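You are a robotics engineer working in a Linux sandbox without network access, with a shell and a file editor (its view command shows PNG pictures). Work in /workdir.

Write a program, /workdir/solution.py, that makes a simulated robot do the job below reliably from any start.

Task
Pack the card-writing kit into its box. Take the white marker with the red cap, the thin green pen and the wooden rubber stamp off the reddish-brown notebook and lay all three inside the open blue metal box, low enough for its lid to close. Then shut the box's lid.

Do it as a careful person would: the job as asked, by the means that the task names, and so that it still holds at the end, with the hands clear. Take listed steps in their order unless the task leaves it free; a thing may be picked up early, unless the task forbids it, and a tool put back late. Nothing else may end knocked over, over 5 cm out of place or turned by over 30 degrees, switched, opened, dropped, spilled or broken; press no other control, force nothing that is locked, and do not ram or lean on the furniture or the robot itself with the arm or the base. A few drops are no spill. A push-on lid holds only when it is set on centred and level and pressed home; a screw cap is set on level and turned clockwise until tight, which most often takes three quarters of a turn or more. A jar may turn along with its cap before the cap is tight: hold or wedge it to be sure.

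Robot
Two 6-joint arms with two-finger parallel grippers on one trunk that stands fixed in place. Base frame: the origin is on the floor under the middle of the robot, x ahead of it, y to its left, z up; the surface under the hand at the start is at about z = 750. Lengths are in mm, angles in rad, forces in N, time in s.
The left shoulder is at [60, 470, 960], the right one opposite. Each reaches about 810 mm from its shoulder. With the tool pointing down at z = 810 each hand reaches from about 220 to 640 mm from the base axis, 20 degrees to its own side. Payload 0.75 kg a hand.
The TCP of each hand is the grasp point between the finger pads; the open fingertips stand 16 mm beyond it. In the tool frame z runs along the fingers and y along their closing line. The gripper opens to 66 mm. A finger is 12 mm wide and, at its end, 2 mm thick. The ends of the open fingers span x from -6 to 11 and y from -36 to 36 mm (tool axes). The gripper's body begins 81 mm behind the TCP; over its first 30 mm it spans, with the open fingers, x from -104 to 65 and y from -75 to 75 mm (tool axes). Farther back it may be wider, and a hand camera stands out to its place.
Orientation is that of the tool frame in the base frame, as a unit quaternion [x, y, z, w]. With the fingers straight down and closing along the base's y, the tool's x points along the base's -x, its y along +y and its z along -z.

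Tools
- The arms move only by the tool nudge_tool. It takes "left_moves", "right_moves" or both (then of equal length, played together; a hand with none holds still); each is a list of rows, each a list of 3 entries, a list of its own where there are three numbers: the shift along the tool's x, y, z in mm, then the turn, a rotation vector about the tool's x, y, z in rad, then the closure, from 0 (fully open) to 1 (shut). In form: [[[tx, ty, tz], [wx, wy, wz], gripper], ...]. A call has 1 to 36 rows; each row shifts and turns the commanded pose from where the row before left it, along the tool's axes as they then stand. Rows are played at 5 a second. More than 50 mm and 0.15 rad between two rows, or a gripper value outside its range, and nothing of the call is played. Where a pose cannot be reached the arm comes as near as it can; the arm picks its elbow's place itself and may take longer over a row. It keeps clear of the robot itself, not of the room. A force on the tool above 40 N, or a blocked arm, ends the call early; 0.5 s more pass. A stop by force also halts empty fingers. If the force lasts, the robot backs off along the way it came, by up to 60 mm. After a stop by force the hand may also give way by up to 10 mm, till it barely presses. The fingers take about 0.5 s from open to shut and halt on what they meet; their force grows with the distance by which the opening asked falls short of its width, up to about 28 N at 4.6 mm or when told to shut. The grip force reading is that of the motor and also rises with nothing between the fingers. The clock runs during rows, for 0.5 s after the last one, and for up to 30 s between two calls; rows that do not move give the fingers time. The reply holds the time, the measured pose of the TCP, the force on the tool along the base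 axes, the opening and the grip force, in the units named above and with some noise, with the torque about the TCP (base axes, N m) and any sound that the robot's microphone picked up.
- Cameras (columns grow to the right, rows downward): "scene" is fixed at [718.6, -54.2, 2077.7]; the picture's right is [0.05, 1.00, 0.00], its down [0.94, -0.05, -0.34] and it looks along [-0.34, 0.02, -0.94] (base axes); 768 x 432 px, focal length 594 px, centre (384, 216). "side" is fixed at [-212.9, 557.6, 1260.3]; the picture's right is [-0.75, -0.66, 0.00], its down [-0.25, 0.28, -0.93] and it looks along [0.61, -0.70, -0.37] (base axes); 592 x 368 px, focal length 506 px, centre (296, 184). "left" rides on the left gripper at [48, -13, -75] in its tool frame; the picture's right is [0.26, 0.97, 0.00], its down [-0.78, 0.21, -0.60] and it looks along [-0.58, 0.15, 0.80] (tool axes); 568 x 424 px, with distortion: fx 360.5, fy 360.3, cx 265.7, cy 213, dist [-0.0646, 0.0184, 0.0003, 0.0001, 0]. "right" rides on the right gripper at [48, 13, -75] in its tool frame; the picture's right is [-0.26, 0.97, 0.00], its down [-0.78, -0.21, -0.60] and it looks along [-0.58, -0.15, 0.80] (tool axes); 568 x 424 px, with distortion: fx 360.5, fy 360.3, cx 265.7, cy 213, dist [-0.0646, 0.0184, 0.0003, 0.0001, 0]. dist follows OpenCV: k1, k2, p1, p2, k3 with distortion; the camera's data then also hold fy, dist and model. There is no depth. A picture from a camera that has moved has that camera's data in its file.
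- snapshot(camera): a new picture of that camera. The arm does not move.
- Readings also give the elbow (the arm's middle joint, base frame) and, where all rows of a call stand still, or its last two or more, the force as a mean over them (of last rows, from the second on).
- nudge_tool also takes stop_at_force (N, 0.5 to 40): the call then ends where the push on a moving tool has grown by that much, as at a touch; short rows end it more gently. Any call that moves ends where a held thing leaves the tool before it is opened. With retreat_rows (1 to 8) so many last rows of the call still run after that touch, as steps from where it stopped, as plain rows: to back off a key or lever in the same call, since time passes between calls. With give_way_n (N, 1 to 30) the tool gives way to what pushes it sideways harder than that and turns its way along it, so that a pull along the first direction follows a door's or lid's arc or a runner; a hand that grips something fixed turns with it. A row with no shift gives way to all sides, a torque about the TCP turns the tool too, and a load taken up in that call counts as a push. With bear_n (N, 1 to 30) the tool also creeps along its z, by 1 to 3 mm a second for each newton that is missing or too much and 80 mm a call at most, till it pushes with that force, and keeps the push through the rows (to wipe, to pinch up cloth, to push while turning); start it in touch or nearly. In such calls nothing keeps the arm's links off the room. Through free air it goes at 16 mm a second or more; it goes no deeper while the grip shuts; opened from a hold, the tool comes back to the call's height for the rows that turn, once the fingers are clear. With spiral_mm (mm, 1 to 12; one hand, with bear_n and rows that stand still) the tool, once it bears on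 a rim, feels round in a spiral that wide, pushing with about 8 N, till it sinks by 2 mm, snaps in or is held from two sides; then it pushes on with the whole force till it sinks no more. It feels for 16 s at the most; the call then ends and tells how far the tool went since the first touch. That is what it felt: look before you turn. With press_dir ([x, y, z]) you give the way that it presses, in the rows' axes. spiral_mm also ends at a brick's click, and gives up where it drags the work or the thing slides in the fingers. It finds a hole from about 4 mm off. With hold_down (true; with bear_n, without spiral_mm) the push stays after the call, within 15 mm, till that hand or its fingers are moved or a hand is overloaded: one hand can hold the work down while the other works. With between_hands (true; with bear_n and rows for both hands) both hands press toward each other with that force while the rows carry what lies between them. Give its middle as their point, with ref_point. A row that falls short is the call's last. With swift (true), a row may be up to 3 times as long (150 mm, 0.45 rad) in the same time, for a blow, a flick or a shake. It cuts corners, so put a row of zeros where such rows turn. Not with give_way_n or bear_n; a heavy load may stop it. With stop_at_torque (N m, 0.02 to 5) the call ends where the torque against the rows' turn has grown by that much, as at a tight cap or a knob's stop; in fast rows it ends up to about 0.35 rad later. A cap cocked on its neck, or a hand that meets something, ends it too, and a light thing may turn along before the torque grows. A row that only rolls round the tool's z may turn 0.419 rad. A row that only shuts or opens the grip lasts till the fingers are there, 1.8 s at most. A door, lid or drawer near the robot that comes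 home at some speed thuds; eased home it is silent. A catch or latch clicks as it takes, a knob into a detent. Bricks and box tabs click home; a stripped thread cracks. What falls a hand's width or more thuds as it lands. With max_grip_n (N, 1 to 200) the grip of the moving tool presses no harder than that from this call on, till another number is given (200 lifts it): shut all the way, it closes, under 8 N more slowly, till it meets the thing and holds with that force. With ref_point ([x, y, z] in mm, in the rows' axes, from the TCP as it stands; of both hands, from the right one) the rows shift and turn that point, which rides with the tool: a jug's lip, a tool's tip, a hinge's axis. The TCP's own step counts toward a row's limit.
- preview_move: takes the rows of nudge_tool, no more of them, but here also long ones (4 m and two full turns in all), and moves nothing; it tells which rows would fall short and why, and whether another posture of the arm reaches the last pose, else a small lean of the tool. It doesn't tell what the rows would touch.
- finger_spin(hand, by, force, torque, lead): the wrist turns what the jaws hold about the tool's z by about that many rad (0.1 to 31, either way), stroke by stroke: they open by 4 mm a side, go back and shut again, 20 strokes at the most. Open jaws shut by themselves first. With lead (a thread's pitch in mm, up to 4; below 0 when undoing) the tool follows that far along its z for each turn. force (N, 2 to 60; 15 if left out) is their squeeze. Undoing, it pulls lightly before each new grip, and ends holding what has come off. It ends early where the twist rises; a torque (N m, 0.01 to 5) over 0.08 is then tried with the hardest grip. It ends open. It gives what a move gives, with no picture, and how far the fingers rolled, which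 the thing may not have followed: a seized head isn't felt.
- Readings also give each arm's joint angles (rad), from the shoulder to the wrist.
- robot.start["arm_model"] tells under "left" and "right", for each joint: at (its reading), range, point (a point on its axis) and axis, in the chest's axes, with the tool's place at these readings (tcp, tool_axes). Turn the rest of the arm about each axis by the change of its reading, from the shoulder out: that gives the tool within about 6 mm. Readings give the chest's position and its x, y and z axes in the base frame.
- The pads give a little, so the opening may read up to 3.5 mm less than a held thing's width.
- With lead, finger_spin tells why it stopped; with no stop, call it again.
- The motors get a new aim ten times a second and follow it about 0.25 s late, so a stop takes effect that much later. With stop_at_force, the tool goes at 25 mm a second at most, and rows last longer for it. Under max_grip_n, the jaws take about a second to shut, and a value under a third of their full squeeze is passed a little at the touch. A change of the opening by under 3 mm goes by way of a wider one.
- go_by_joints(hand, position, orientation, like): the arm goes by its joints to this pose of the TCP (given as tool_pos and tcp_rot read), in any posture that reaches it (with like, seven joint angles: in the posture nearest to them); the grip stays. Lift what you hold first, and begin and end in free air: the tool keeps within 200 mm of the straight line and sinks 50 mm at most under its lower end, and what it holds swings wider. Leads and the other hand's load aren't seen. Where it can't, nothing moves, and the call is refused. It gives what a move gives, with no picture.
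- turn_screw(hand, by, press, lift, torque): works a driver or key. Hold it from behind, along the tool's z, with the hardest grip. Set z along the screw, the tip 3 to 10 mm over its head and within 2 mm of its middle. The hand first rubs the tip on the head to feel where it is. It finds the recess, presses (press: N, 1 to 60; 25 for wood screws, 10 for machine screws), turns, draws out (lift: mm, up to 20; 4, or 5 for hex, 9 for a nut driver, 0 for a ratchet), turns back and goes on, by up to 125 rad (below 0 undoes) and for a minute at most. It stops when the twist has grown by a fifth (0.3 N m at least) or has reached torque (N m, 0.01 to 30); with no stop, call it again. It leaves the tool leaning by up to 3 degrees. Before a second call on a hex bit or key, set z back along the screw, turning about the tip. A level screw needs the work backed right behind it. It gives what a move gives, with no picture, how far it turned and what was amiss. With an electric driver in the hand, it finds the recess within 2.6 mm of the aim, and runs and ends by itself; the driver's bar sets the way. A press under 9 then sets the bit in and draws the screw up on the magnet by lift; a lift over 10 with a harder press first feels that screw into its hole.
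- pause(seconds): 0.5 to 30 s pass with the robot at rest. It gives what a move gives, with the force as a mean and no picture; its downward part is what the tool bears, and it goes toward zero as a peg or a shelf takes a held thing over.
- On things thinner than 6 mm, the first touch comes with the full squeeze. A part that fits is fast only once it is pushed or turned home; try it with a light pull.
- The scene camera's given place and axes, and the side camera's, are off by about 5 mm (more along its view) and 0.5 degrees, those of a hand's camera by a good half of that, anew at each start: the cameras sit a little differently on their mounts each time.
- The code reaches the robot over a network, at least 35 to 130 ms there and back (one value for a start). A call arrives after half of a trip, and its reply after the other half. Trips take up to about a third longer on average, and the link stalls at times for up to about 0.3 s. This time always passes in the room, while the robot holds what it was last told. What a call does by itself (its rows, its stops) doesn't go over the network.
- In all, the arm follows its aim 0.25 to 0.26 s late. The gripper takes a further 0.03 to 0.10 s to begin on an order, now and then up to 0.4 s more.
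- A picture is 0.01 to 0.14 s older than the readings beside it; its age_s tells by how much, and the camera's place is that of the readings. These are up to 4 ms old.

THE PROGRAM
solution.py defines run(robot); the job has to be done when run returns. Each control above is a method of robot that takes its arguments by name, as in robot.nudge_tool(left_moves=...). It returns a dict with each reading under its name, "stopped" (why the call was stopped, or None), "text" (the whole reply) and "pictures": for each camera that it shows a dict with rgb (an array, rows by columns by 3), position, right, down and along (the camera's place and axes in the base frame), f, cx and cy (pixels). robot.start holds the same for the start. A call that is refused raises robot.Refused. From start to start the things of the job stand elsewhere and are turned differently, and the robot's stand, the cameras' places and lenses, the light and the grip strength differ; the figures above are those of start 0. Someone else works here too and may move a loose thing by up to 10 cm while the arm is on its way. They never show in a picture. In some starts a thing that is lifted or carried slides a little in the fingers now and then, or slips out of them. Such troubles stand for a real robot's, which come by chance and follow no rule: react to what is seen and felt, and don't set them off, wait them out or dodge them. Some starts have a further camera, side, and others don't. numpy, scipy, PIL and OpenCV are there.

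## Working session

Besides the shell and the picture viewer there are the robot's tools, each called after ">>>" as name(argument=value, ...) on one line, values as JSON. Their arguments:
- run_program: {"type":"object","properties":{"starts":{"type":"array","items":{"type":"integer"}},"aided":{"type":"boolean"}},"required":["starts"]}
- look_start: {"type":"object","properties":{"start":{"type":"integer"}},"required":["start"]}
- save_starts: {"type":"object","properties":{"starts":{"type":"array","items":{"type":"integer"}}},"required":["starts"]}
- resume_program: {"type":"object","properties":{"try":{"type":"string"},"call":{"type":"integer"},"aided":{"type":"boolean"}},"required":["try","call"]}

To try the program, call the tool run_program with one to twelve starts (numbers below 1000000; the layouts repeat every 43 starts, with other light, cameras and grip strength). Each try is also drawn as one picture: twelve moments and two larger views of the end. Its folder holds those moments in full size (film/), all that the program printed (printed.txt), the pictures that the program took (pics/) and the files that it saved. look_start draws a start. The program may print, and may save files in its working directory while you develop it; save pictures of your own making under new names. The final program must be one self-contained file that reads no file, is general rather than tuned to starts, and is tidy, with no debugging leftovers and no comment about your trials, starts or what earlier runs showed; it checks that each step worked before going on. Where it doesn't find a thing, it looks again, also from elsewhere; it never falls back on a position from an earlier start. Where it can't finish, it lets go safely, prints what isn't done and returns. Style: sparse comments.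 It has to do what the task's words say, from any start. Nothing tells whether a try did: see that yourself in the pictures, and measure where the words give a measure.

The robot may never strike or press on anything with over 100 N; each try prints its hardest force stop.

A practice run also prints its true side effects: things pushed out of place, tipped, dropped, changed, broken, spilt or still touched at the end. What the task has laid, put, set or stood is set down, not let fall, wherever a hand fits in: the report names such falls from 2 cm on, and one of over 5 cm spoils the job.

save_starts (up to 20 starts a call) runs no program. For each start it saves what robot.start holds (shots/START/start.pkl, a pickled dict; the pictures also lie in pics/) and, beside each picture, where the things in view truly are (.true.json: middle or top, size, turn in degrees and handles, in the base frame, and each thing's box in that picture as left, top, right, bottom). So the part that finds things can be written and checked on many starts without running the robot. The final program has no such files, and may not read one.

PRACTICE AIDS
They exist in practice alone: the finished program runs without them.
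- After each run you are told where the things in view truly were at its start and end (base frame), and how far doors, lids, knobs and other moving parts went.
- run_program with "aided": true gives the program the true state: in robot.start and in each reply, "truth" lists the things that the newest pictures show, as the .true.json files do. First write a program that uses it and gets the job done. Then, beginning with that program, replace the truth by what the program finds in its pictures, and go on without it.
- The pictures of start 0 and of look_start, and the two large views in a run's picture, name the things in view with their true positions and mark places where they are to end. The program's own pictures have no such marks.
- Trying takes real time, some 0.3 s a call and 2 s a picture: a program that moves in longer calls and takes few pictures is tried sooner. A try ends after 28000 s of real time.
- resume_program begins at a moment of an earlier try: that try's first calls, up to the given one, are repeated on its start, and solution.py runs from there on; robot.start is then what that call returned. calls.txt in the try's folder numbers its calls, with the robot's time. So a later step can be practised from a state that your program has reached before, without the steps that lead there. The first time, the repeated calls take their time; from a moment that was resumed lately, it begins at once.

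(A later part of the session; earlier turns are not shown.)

>>> run_program(starts=[3043,3044,3045,3046,3047,3048,3049,3050,3051,3052])

```text
start 3043: the program ran to its end; ended at 311 s after 173 calls; force stops 0; side effects: none; picture: runs/042_start3043/film.png
truly, at the start (base frame, mm): marker pen middle [470.0, 140.0, 773.0], turned -90.0 degrees; cash box middle [362.0, -86.0, 776.0], turned -166.0 degrees; rubber stamp middle [340.0, 140.0, 803.0], turned -90.0 degrees; pen middle [410.0, 140.0, 769.0], turned -90.0 degrees; cash box lid middle [393.0, -212.0, 884.0], turned to 105.0 degrees (shut 0.0, open 105.0); large brocade gift tub middle [330.0, -320.0, 767.0], turned -90.0 degrees; notebook middle [400.0, 140.0, 757.0], turned -90.0 degrees; small brocade gift tub middle [450.0, -320.0, 768.0], turned -90.0 degrees; lemon tart box middle [653.0, 196.0, 887.0], turned 5.0 degrees; prayer mat case middle [655.0, 289.0, 954.0], turned 21.0 degrees
truly, at the end (base frame, mm): marker pen middle [348.0, -45.0, 764.0], turned -176.0 degrees; cash box middle [362.0, -86.0, 776.0], turned -166.0 degrees; rubber stamp middle [311.0, -80.0, 773.0], turned 104.0 degrees; pen middle [368.0, -111.0, 758.0], turned -167.0 degrees; cash box lid middle [361.0, -84.0, 826.0], turned to -0.0 degrees (shut 0.0, open 105.0); large brocade gift tub middle [330.0, -320.0, 767.0], turned -90.0 degrees; small brocade gift tub middle [450.0, -320.0, 768.0], turned -90.0 degrees; brown hamper middle [400.0, 520.0, 812.0], turned -90.0 degrees; notebook middle [400.0, 140.0, 757.0], turned -90.0 degrees; brown hamper lid middle [400.0, 654.0, 971.0], turned to 110.0 degrees (shut 0.0, open 110.0); lining cloth middle [390.0, -520.0, 756.0];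 prayer mat case middle [655.0, 289.0, 954.0], turned 21.0 degrees
truly, parts that move: cash box lid turns from 0 (shut) to 105 (open) degrees: 105 at the start, -0 to 105 on the way, -0 at the end; brown hamper lid turns from 0 (shut) to 110 (open) degrees: 110 at the start, 110 to 110 on the way, 110 at the end; heat gun switch slides from 0 (shut) to 21 (open) mm: 0 at the start, 0 to 0 on the way, 0 at the end
The kit is packed and the lid is shut.

start 3044: the program ran to its end; ended at 286 s after 177 calls; force stops 0; side effects: none; picture: runs/042_start3044/film.png
truly, at the start (base frame, mm): marker pen middle [420.0, 140.0, 773.0], turned -90.0 degrees; cash box middle [357.0, -83.0, 776.0], turned -176.0 degrees; rubber stamp middle [290.0, 140.0, 803.0], turned -90.0 degrees; pen middle [360.0, 140.0, 769.0], turned -90.0 degrees; cash box lid middle [365.0, -213.0, 884.0], turned to 105.0 degrees (shut 0.0, open 105.0); notebook middle [350.0, 140.0, 757.0], turned -90.0 degrees; large brocade gift tub middle [280.0, -320.0, 767.0], turned -90.0 degrees; prayer mat case middle [605.0, 289.0, 954.0], turned 21.0 degrees; lemon tart box middle [603.0, 196.0, 887.0], turned 5.0 degrees; small brocade gift tub middle [400.0, -320.0, 768.0], turned -90.0 degrees; white flower sprig middle [663.0, 183.0, 899.0], turned -82.0 degrees; white flower sprig middle [650.0, 239.0, 892.0], turned -81.0 degrees; leaf sprig middle [661.0, 234.0, 918.0], turned -81.0 degrees; leaf sprig middle [682.0, 174.0, 894.0], turned -81.0 degrees
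truly, at the end (base frame, mm): marker pen middle [355.0, -51.0, 764.0], turned -177.0 degrees; cash box middle [357.0, -83.0, 776.0], turned -176.0 degrees; rubber stamp middle [379.0, -110.0, 770.0], turned 93.0 degrees; pen middle [323.0, -122.0, 760.0], turned -15.0 degrees; cash box lid middle [357.0, -81.0, 826.0], turned to -0.0 degrees (shut 0.0, open 105.0); large brocade gift tub middle [280.0, -320.0, 767.0], turned -90.0 degrees; small brocade gift tub middle [400.0, -320.0, 768.0], turned -90.0 degrees; notebook middle [350.0, 140.0, 757.0], turned -90.0 degrees; brown hamper middle [350.0, 520.0, 812.0], turned -90.0 degrees; lining cloth middle [340.0, -520.0, 756.0]; brown hamper lid middle [350.0, 654.0, 971.0], turned to 110.0 degrees (shut 0.0, open 110.0); prayer mat case middle [605.0, 289.0, 954.0], turned 21.0 degrees; heat gun switch middle [572.0, -367.0, 804.0], slid to 0.0 (shut 0.0, open 21.0); lemon tart box middle [603.0, 196.0, 887.0], turned 5.0 degrees
truly, parts that move: cash box lid turns from 0 (shut) to 105 (open) degrees: 105 at the start, -0 to 105 on the way, -0 at the end; brown hamper lid turns from 0 (shut) to 110 (open) degrees: 110 at the start, 110 to 110 on the way, 110 at the end; heat gun switch slides from 0 (shut) to 21 (open) mm: 0 at the start, 0 to 0 on the way, 0 at the end
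The kit is packed and the lid is shut.

start 3045: the program ran to its end; ended at 271 s after 167 calls; force stops 0; side effects: none; picture: runs/042_start3045/film.png
truly, at the start (base frame, mm): marker pen middle [420.0, 190.0, 773.0], turned -90.0 degrees; cash box middle [369.0, -64.0, 776.0], turned 67.0 degrees; rubber stamp middle [290.0, 190.0, 803.0], turned -90.0 degrees; pen middle [360.0, 190.0, 769.0], turned -90.0 degrees; cash box lid middle [249.0, -14.0, 884.0], turned to 105.0 degrees (shut 0.0, open 105.0); notebook middle [350.0, 190.0, 757.0], turned -90.0 degrees; large brocade gift tub middle [280.0, -270.0, 767.0], turned -90.0 degrees; small brocade gift tub middle [400.0, -270.0, 768.0], turned -90.0 degrees; lemon tart box middle [603.0, 246.0, 887.0], turned 5.0 degrees; prayer mat case middle [605.0, 339.0, 954.0], turned 21.0 degrees; white flower sprig middle [663.0, 233.0, 899.0], turned -82.0 degrees; white flower sprig middle [650.0, 288.0, 892.0], turned -81.0 degrees
truly, at the end (base frame, mm): marker pen middle [400.0, -81.0, 764.0], turned 67.0 degrees; cash box middle [369.0, -64.0, 776.0], turned 67.0 degrees; rubber stamp middle [327.0, -99.0, 770.0], turned -23.0 degrees; pen middle [386.0, -37.0, 759.0], turned -113.0 degrees; cash box lid middle [371.0, -65.0, 826.0], turned to -0.0 degrees (shut 0.0, open 105.0); large brocade gift tub middle [280.0, -270.0, 767.0], turned -90.0 degrees; small brocade gift tub middle [400.0, -270.0, 768.0], turned -90.0 degrees; notebook middle [350.0, 190.0, 757.0], turned -90.0 degrees; lining cloth middle [340.0, -470.0, 756.0]; brown hamper middle [350.0, 570.0, 812.0], turned -90.0 degrees; prayer mat case middle [605.0, 339.0, 954.0], turned 21.0 degrees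; brown hamper lid middle [350.0, 704.0, 971.0], turned to 110.0 degrees (shut 0.0, open 110.0); lemon tart box middle [603.0, 246.0, 887.0], turned 5.0 degrees; heat gun switch middle [572.0, -317.0, 804.0], slid to 0.0 (shut 0.0, open 21.0)
truly, parts that move: cash box lid turns from 0 (shut) to 105 (open) degrees: 105 at the start, -0 to 105 on the way, -0 at the end; brown hamper lid turns from 0 (shut) to 110 (open) degrees: 110 at the start, 110 to 110 on the way, 110 at the end; heat gun switch slides from 0 (shut) to 21 (open) mm: 0 at the start, 0 to 0 on the way, 0 at the end
The kit is packed and the lid is shut.

start 3046: the program ran to its end; ended at 327 s after 180 calls; force stops 0; side effects: none; picture: runs/042_start3046/film.png
truly, at the start (base frame, mm): marker pen middle [420.0, 140.0, 773.0], turned -90.0 degrees; cash box middle [392.0, -103.0, 776.0], turned 92.0 degrees; rubber stamp middle [290.0, 140.0, 803.0], turned -90.0 degrees; pen middle [360.0, 140.0, 769.0], turned -90.0 degrees; cash box lid middle [262.0, -107.0, 884.0], turned to 105.0 degrees (shut 0.0, open 105.0); notebook middle [350.0, 140.0, 757.0], turned -90.0 degrees; large brocade gift tub middle [280.0, -320.0, 767.0], turned -90.0 degrees; small brocade gift tub middle [400.0, -320.0, 768.0], turned -90.0 degrees; prayer mat case middle [605.0, 289.0, 954.0], turned 21.0 degrees; lemon tart box middle [603.0, 196.0, 887.0], turned 5.0 degrees; white flower sprig middle [663.0, 183.0, 899.0], turned -82.0 degrees; white flower sprig middle [650.0, 238.0, 892.0], turned -81.0 degrees; heat gun switch middle [572.0, -367.0, 804.0], slid to 0.0 (shut 0.0, open 21.0); leaf sprig middle [661.0, 234.0, 918.0], turned -81.0 degrees; leaf sprig middle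 [682.0, 174.0, 894.0], turned -81.0 degrees; heat gun middle [643.0, -342.0, 782.0], turned 10.0 degrees
truly, at the end (base frame, mm): marker pen middle [429.0, -111.0, 764.0], turned 91.0 degrees; cash box middle [392.0, -103.0, 776.0], turned 92.0 degrees; rubber stamp middle [366.0, -153.0, 770.0], turned 2.0 degrees; pen middle [396.0, -71.0, 760.0], turned 92.0 degrees; cash box lid middle [394.0, -103.0, 826.0], turned to -0.0 degrees (shut 0.0, open 105.0); large brocade gift tub middle [280.0, -320.0, 767.0], turned -90.0 degrees; small brocade gift tub middle [400.0, -320.0, 768.0], turned -90.0 degrees; brown hamper middle [350.0, 520.0, 812.0], turned -90.0 degrees; notebook middle [350.0, 140.0, 757.0], turned -90.0 degrees; brown hamper lid middle [350.0, 654.0, 971.0], turned to 110.0 degrees (shut 0.0, open 110.0); lining cloth middle [340.0, -520.0, 756.0]; prayer mat case middle [605.0, 289.0, 954.0], turned 21.0 degrees
truly, parts that move: cash box lid turns from 0 (shut) to 105 (open) degrees: 105 at the start, -0 to 105 on the way, -0 at the end; heat gun switch slides from 0 (shut) to 21 (open) mm: 0 at the start, 0 to 0 on the way, 0 at the end; brown hamper lid turns from 0 (shut) to 110 (open) degrees: 110 at the start, 110 to 110 on the way, 110 at the end
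The kit is packed and the lid is shut.

start 3047: the program ran to its end; ended at 313 s after 174 calls; force stops 0; side effects: none; picture: runs/042_start3047/film.png
truly, at the start (base frame, mm): marker pen middle [420.0, 190.0, 773.0], turned -90.0 degrees; cash box middle [439.0, -43.0, 776.0], turned -167.0 degrees; rubber stamp middle [290.0, 190.0, 803.0], turned -90.0 degrees; pen middle [360.0, 190.0, 769.0], turned -90.0 degrees; cash box lid middle [468.0, -170.0, 884.0], turned to 105.0 degrees (shut 0.0, open 105.0); notebook middle [350.0, 190.0, 757.0], turned -90.0 degrees; prayer mat case middle [605.0, 339.0, 954.0], turned 21.0 degrees; lemon tart box middle [603.0, 246.0, 887.0], turned 5.0 degrees; large brocade gift tub middle [280.0, -270.0, 767.0], turned -90.0 degrees; white flower sprig middle [663.0, 233.0, 899.0], turned -82.0 degrees; small brocade gift tub middle [400.0, -270.0, 768.0], turned -90.0 degrees; white flower sprig middle [650.0, 288.0, 892.0], turned -81.0 degrees; leaf sprig middle [661.0, 284.0, 918.0], turned -81.0 degrees; leaf sprig middle [682.0, 224.0, 894.0], turned -81.0 degrees; white flower sprig middle [697.0, 229.0, 901.0], turned -81.0 degrees; shrink film middle [676.0, 288.0, 903.0]
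truly, at the end (base frame, mm): marker pen middle [410.0, -20.0, 764.0], turned -167.0 degrees; cash box middle [439.0, -43.0, 776.0], turned -167.0 degrees; rubber stamp middle [503.0, -30.0, 770.0], turned -17.0 degrees; pen middle [417.0, -71.0, 759.0], turned -6.0 degrees; cash box lid middle [438.0, -41.0, 826.0], turned to -0.0 degrees (shut 0.0, open 105.0); large brocade gift tub middle [280.0, -270.0, 767.0], turned -90.0 degrees; small brocade gift tub middle [400.0, -270.0, 768.0], turned -90.0 degrees; notebook middle [350.0, 190.0, 757.0], turned -90.0 degrees; lining cloth middle [340.0, -470.0, 756.0]; prayer mat case middle [605.0, 339.0, 954.0], turned 21.0 degrees; brown hamper middle [350.0, 570.0, 812.0], turned -90.0 degrees; lemon tart box middle [603.0, 246.0, 887.0], turned 5.0 degrees; brown hamper lid middle [350.0, 704.0, 971.0], turned to 110.0 degrees (shut 0.0, open 110.0); heat gun switch middle [572.0, -317.0, 804.0], slid to 0.0 (shut 0.0, open 21.0)
truly, parts that move: cash box lid turns from 0 (shut) to 105 (open) degrees: 105 at the start, -0 to 105 on the way, -0 at the end; brown hamper lid turns from 0 (shut) to 110 (open) degrees: 110 at the start, 110 to 110 on the way, 110 at the end; heat gun switch slides from 0 (shut) to 21 (open) mm: 0 at the start, 0 to 0 on the way, 0 at the end; packed hamper lid turns from 0 (shut) to 110 (open) degrees: 109.5 at the start, 109.5 to 109.5 on the way, 109.5 at the end
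Setback: the marker is not where it was.
The kit is packed and the lid is shut.

start 3048: the program ran to its end; ended at 343 s after 189 calls; force stops 0; side effects: none; picture: runs/042_start3048/film.png
truly, at the start (base frame, mm): marker pen middle [420.0, 90.0, 773.0], turned -90.0 degrees; cash box middle [324.0, -131.0, 776.0], turned 85.0 degrees; rubber stamp middle [290.0, 90.0, 803.0], turned -90.0 degrees; pen middle [360.0, 90.0, 769.0], turned -90.0 degrees; cash box lid middle [194.0, -121.0, 884.0], turned to 105.0 degrees (shut 0.0, open 105.0); notebook middle [350.0, 90.0, 757.0], turned -90.0 degrees; large brocade gift tub middle [280.0, -370.0, 767.0], turned -90.0 degrees; small brocade gift tub middle [400.0, -370.0, 768.0], turned -90.0 degrees; prayer mat case middle [605.0, 239.0, 954.0], turned 21.0 degrees; lemon tart box middle [603.0, 146.0, 887.0], turned 5.0 degrees; white flower sprig middle [663.0, 133.0, 899.0], turned -82.0 degrees; white flower sprig middle [650.0, 189.0, 892.0], turned -81.0 degrees; leaf sprig middle [661.0, 184.0, 918.0], turned -81.0 degrees; leaf sprig middle [682.0, 124.0, 894.0], turned -81.0 degrees; white flower sprig middle [697.0, 130.0, 901.0], turned -81.0 degrees; heat gun switch middle [572.0, -417.0, 804.0], slid to 0.0 (shut 0.0, open 21.0)
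truly, at the end (base frame, mm): marker pen middle [354.0, -106.0, 762.0], turned -93.0 degrees; cash box middle [324.0, -131.0, 776.0], turned 85.0 degrees; rubber stamp middle [280.0, -178.0, 770.0], turned -153.0 degrees; pen middle [364.0, -170.0, 758.0], turned 82.0 degrees; cash box lid middle [326.0, -131.0, 826.0], turned to -0.0 degrees (shut 0.0, open 105.0); large brocade gift tub middle [280.0, -370.0, 767.0], turned -90.0 degrees; brown hamper middle [350.0, 470.0, 812.0], turned -90.0 degrees; brown hamper lid middle [350.0, 604.0, 971.0], turned to 110.0 degrees (shut 0.0, open 110.0); small brocade gift tub middle [400.0, -370.0, 768.0], turned -90.0 degrees; notebook middle [350.0, 90.0, 757.0], turned -90.0 degrees; prayer mat case middle [605.0, 239.0, 954.0], turned 21.0 degrees; lining cloth middle [340.0, -570.0, 756.0]
truly, parts that move: cash box lid turns from 0 (shut) to 105 (open) degrees: 105 at the start, -0 to 105 on the way, -0 at the end; heat gun switch slides from 0 (shut) to 21 (open) mm: 0 at the start, 0 to 0 on the way, 0 at the end; brown hamper lid turns from 0 (shut) to 110 (open) degrees: 110 at the start, 110 to 110 on the way, 110 at the end
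Setback: the pen is not where it was.
The kit is packed and the lid is shut.

start 3049: the program ran to its end; ended at 358 s after 206 calls; force stops 0; side effects: none; picture: runs/042_start3049/film.png
truly, at the start (base frame, mm): marker pen middle [470.0, 140.0, 773.0], turned -90.0 degrees; cash box middle [377.0, -143.0, 776.0], turned -171.0 degrees; rubber stamp middle [340.0, 140.0, 803.0], turned -90.0 degrees; pen middle [410.0, 140.0, 769.0], turned -90.0 degrees; cash box lid middle [398.0, -271.0, 884.0], turned to 105.0 degrees (shut 0.0, open 105.0); notebook middle [400.0, 140.0, 757.0], turned -90.0 degrees; large brocade gift tub middle [330.0, -320.0, 767.0], turned -90.0 degrees; small brocade gift tub middle [450.0, -320.0, 768.0], turned -90.0 degrees; lemon tart box middle [653.0, 196.0, 887.0], turned 5.0 degrees; prayer mat case middle [655.0, 289.0, 954.0], turned 21.0 degrees
truly, at the end (base frame, mm): marker pen middle [400.0, -108.0, 762.0], turned -171.0 degrees; cash box middle [377.0, -143.0, 776.0], turned -171.0 degrees; rubber stamp middle [420.0, -163.0, 770.0], turned 99.0 degrees; pen middle [336.0, -144.0, 759.0], turned -171.0 degrees; cash box lid middle [377.0, -141.0, 826.0], turned to -0.0 degrees (shut 0.0, open 105.0); large brocade gift tub middle [330.0, -320.0, 767.0], turned -90.0 degrees; small brocade gift tub middle [450.0, -320.0, 768.0], turned -90.0 degrees; notebook middle [400.0, 140.0, 757.0], turned -90.0 degrees; brown hamper middle [400.0, 520.0, 812.0], turned -90.0 degrees; lining cloth middle [390.0, -520.0, 756.0]
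truly, parts that move: cash box lid turns from 0 (shut) to 105 (open) degrees: 105 at the start, -0 to 105 on the way, -0 at the end; packed hamper lid turns from 0 (shut) to 110 (open) degrees: 109.5 at the start, 109.5 to 109.5 on the way, 109.5 at the end; brown hamper lid turns from 0 (shut) to 110 (open) degrees: 110 at the start, 110 to 110 on the way, 110 at the end; heat gun switch slides from 0 (shut) to 21 (open) mm: 0 at the start, 0 to 0 on the way, 0 at the end
Setback: the left arm stopped: stopped in row 9 (left hand): the held thing left the tool; the commanded pose is now the measured one.
The kit is packed and the lid is shut.

start 3050: the program ran to its end; ended at 317 s after 173 calls; force stops 0; side effects: none; picture: runs/042_start3050/film.png
truly, at the start (base frame, mm): marker pen middle [420.0, 140.0, 773.0], turned -90.0 degrees; cash box middle [368.0, -77.0, 776.0], turned -13.0 degrees; rubber stamp middle [290.0, 140.0, 803.0], turned -90.0 degrees; pen middle [360.0, 140.0, 769.0], turned -90.0 degrees; cash box lid middle [396.0, 50.0, 884.0], turned to 105.0 degrees (shut 0.0, open 105.0); notebook middle [350.0, 140.0, 757.0], turned -90.0 degrees; large brocade gift tub middle [280.0, -320.0, 767.0], turned -90.0 degrees; lemon tart box middle [603.0, 196.0, 887.0], turned 5.0 degrees; small brocade gift tub middle [400.0, -320.0, 768.0], turned -90.0 degrees; prayer mat case middle [605.0, 289.0, 954.0], turned 21.0 degrees; white flower sprig middle [663.0, 183.0, 899.0], turned -82.0 degrees; white flower sprig middle [650.0, 238.0, 892.0], turned -81.0 degrees; leaf sprig middle [661.0, 234.0, 918.0], turned -81.0 degrees; leaf sprig middle [682.0, 174.0, 894.0], turned -81.0 degrees; white flower sprig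 middle [697.0, 179.0, 901.0], turned -81.0 degrees
truly, at the end (base frame, mm): marker pen middle [333.0, -109.0, 764.0], turned 167.0 degrees; cash box middle [368.0, -77.0, 776.0], turned -12.0 degrees; rubber stamp middle [439.0, -63.0, 770.0], turned -103.0 degrees; pen middle [397.0, -92.0, 760.0], turned -21.0 degrees; cash box lid middle [368.0, -79.0, 826.0], turned to -0.0 degrees (shut 0.0, open 105.0); large brocade gift tub middle [280.0, -320.0, 767.0], turned -90.0 degrees; small brocade gift tub middle [400.0, -320.0, 768.0], turned -90.0 degrees; notebook middle [350.0, 140.0, 757.0], turned -90.0 degrees; brown hamper middle [350.0, 520.0, 812.0], turned -90.0 degrees; lining cloth middle [340.0, -520.0, 756.0]; prayer mat case middle [605.0, 289.0, 954.0], turned 21.0 degrees; lemon tart box middle [603.0, 196.0, 887.0], turned 5.0 degrees
truly, parts that move: cash box lid turns from 0 (shut) to 105 (open) degrees: 105 at the start, -0 to 105 on the way, -0 at the end; heat gun switch slides from 0 (shut) to 21 (open) mm: 0 at the start, 0 to 0 on the way, 0 at the end; packed hamper lid turns from 0 (shut) to 110 (open) degrees: 109.5 at the start, 109.5 to 109.5 on the way, 109.5 at the end; brown hamper lid turns from 0 (shut) to 110 (open) degrees: 110 at the start, 110 to 110 on the way, 110 at the end
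The kit is packed and the lid is shut.

start 3051: the program ran to its end; ended at 312 s after 177 calls; force stops 0; side effects: none; picture: runs/042_start3051/film.png
truly, at the start (base frame, mm): marker pen middle [420.0, 140.0, 773.0], turned -90.0 degrees; cash box middle [346.0, -95.0, 776.0], turned 17.0 degrees; rubber stamp middle [290.0, 140.0, 803.0], turned -90.0 degrees; pen middle [360.0, 140.0, 769.0], turned -90.0 degrees; cash box lid middle [308.0, 29.0, 884.0], turned to 105.0 degrees (shut 0.0, open 105.0); notebook middle [350.0, 140.0, 757.0], turned -90.0 degrees; large brocade gift tub middle [280.0, -320.0, 767.0], turned -90.0 degrees; prayer mat case middle [605.0, 289.0, 954.0], turned 21.0 degrees; small brocade gift tub middle [400.0, -320.0, 768.0], turned -90.0 degrees; lemon tart box middle [603.0, 196.0, 887.0], turned 5.0 degrees; white flower sprig middle [663.0, 183.0, 899.0], turned -82.0 degrees; white flower sprig middle [650.0, 238.0, 892.0], turned -81.0 degrees; leaf sprig middle [661.0, 234.0, 918.0], turned -81.0 degrees; leaf sprig middle [682.0, 174.0, 894.0], turned -81.0 degrees
truly, at the end (base frame, mm): marker pen middle [384.0, -123.0, 764.0], turned 17.0 degrees; cash box middle [346.0, -95.0, 776.0], turned 17.0 degrees; rubber stamp middle [407.0, -71.0, 770.0], turned -103.0 degrees; pen middle [314.0, -123.0, 758.0], turned -165.0 degrees; cash box lid middle [347.0, -97.0, 826.0], turned to -0.0 degrees (shut 0.0, open 105.0); large brocade gift tub middle [280.0, -320.0, 767.0], turned -90.0 degrees; small brocade gift tub middle [400.0, -320.0, 768.0], turned -90.0 degrees; notebook middle [350.0, 140.0, 757.0], turned -90.0 degrees; brown hamper middle [350.0, 520.0, 812.0], turned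 -90.0 degrees; brown hamper lid middle [350.0, 654.0, 971.0], turned to 110.0 degrees (shut 0.0, open 110.0); lining cloth middle [340.0, -520.0, 756.0]; prayer mat case middle [605.0, 289.0, 954.0], turned 21.0 degrees; lemon tart box middle [603.0, 196.0, 887.0], turned 5.0 degrees
truly, parts that move: cash box lid turns from 0 (shut) to 105 (open) degrees: 105 at the start, -0 to 105 on the way, -0 at the end; brown hamper lid turns from 0 (shut) to 110 (open) degrees: 110 at the start, 110 to 110 on the way, 110 at the end; heat gun switch slides from 0 (shut) to 21 (open) mm: 0 at the start, 0 to 0 on the way, 0 at the end
The kit is packed and the lid is shut.

start 3052: the program ran to its end; ended at 290 s after 177 calls; force stops 0; side effects: none; picture: runs/042_start3052/film.png
truly, at the start (base frame, mm): marker pen middle [420.0, 190.0, 773.0], turned -90.0 degrees; cash box middle [392.0, -63.0, 776.0], turned 176.0 degrees; rubber stamp middle [290.0, 190.0, 803.0], turned -90.0 degrees; pen middle [360.0, 190.0, 769.0], turned -90.0 degrees; cash box lid middle [384.0, -193.0, 884.0], turned to 105.0 degrees (shut 0.0, open 105.0); notebook middle [350.0, 190.0, 757.0], turned -90.0 degrees; lemon tart box middle [603.0, 246.0, 887.0], turned 5.0 degrees; prayer mat case middle [605.0, 339.0, 954.0], turned 21.0 degrees; white flower sprig middle [663.0, 233.0, 899.0], turned -82.0 degrees; large brocade gift tub middle [280.0, -270.0, 767.0], turned -90.0 degrees; white flower sprig middle [650.0, 289.0, 892.0], turned -81.0 degrees; leaf sprig middle [661.0, 284.0, 918.0], turned -81.0 degrees; small brocade gift tub middle [400.0, -270.0, 768.0], turned -90.0 degrees; leaf sprig middle [682.0, 224.0, 894.0], turned -81.0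 degrees; white flower sprig middle [697.0, 230.0, 901.0], turned -81.0 degrees; shrink film middle [676.0, 289.0, 903.0]
truly, at the end (base frame, mm): marker pen middle [421.0, -30.0, 763.0], turned 172.0 degrees; cash box middle [392.0, -63.0, 776.0], turned 176.0 degrees; rubber stamp middle [319.0, -73.0, 770.0], turned 178.0 degrees; pen middle [388.0, -79.0, 760.0], turned -7.0 degrees; cash box lid middle [392.0, -61.0, 826.0], turned to -0.0 degrees (shut 0.0, open 105.0); large brocade gift tub middle [280.0, -270.0, 767.0], turned -90.0 degrees; small brocade gift tub middle [400.0, -270.0, 768.0], turned -90.0 degrees; notebook middle [350.0, 190.0, 757.0], turned -90.0 degrees; lining cloth middle [340.0, -470.0, 756.0]; prayer mat case middle [605.0, 339.0, 954.0], turned 21.0 degrees; brown hamper middle [350.0, 570.0, 812.0], turned -90.0 degrees; lemon tart box middle [603.0, 246.0, 887.0], turned 5.0 degrees; brown hamper lid middle [350.0, 704.0, 971.0], turned to 110.0 degrees (shut 0.0, open 110.0)
truly, parts that move: cash box lid turns from 0 (shut) to 105 (open) degrees: 105 at the start, -0 to 105 on the way, -0 at the end; brown hamper lid turns from 0 (shut) to 110 (open) degrees: 110 at the start, 110 to 110 on the way, 110 at the end; heat gun switch slides from 0 (shut) to 21 (open) mm: 0 at the start, 0 to 0 on the way, 0 at the end
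Setback: the marker is not where it was.
The kit is packed and the lid is shut.
```

```bash
cd /workdir; md5sum solution.py candidate_v11.py runs/042_start3052/solution.py; cat runs/0{39,40,41,42}_start*/printed.txt | cut -c1-110 | sort | uniq -c; grep -nE "open\(|pickle|imwrite|truth" solution.py | grep -v "lid_open"
```

```text
9b40aeb3d2308a1112a697a4ff2ca2c3  solution.py
9b40aeb3d2308a1112a697a4ff2ca2c3  candidate_v11.py
9b40aeb3d2308a1112a697a4ff2ca2c3  runs/042_start3052/solution.py
      1 Not done: the lid is not shut.
      2 Setback: the left arm stopped: stopped in row 9 (left hand): the held thing left the tool; the commanded pose 
      1 Setback: the lid is caught on something and drags the box along, so it is left alone.
      4 Setback: the marker is not where it was.
      3 Setback: the pen is not where it was.
     42 The kit is packed and the lid is shut.
```

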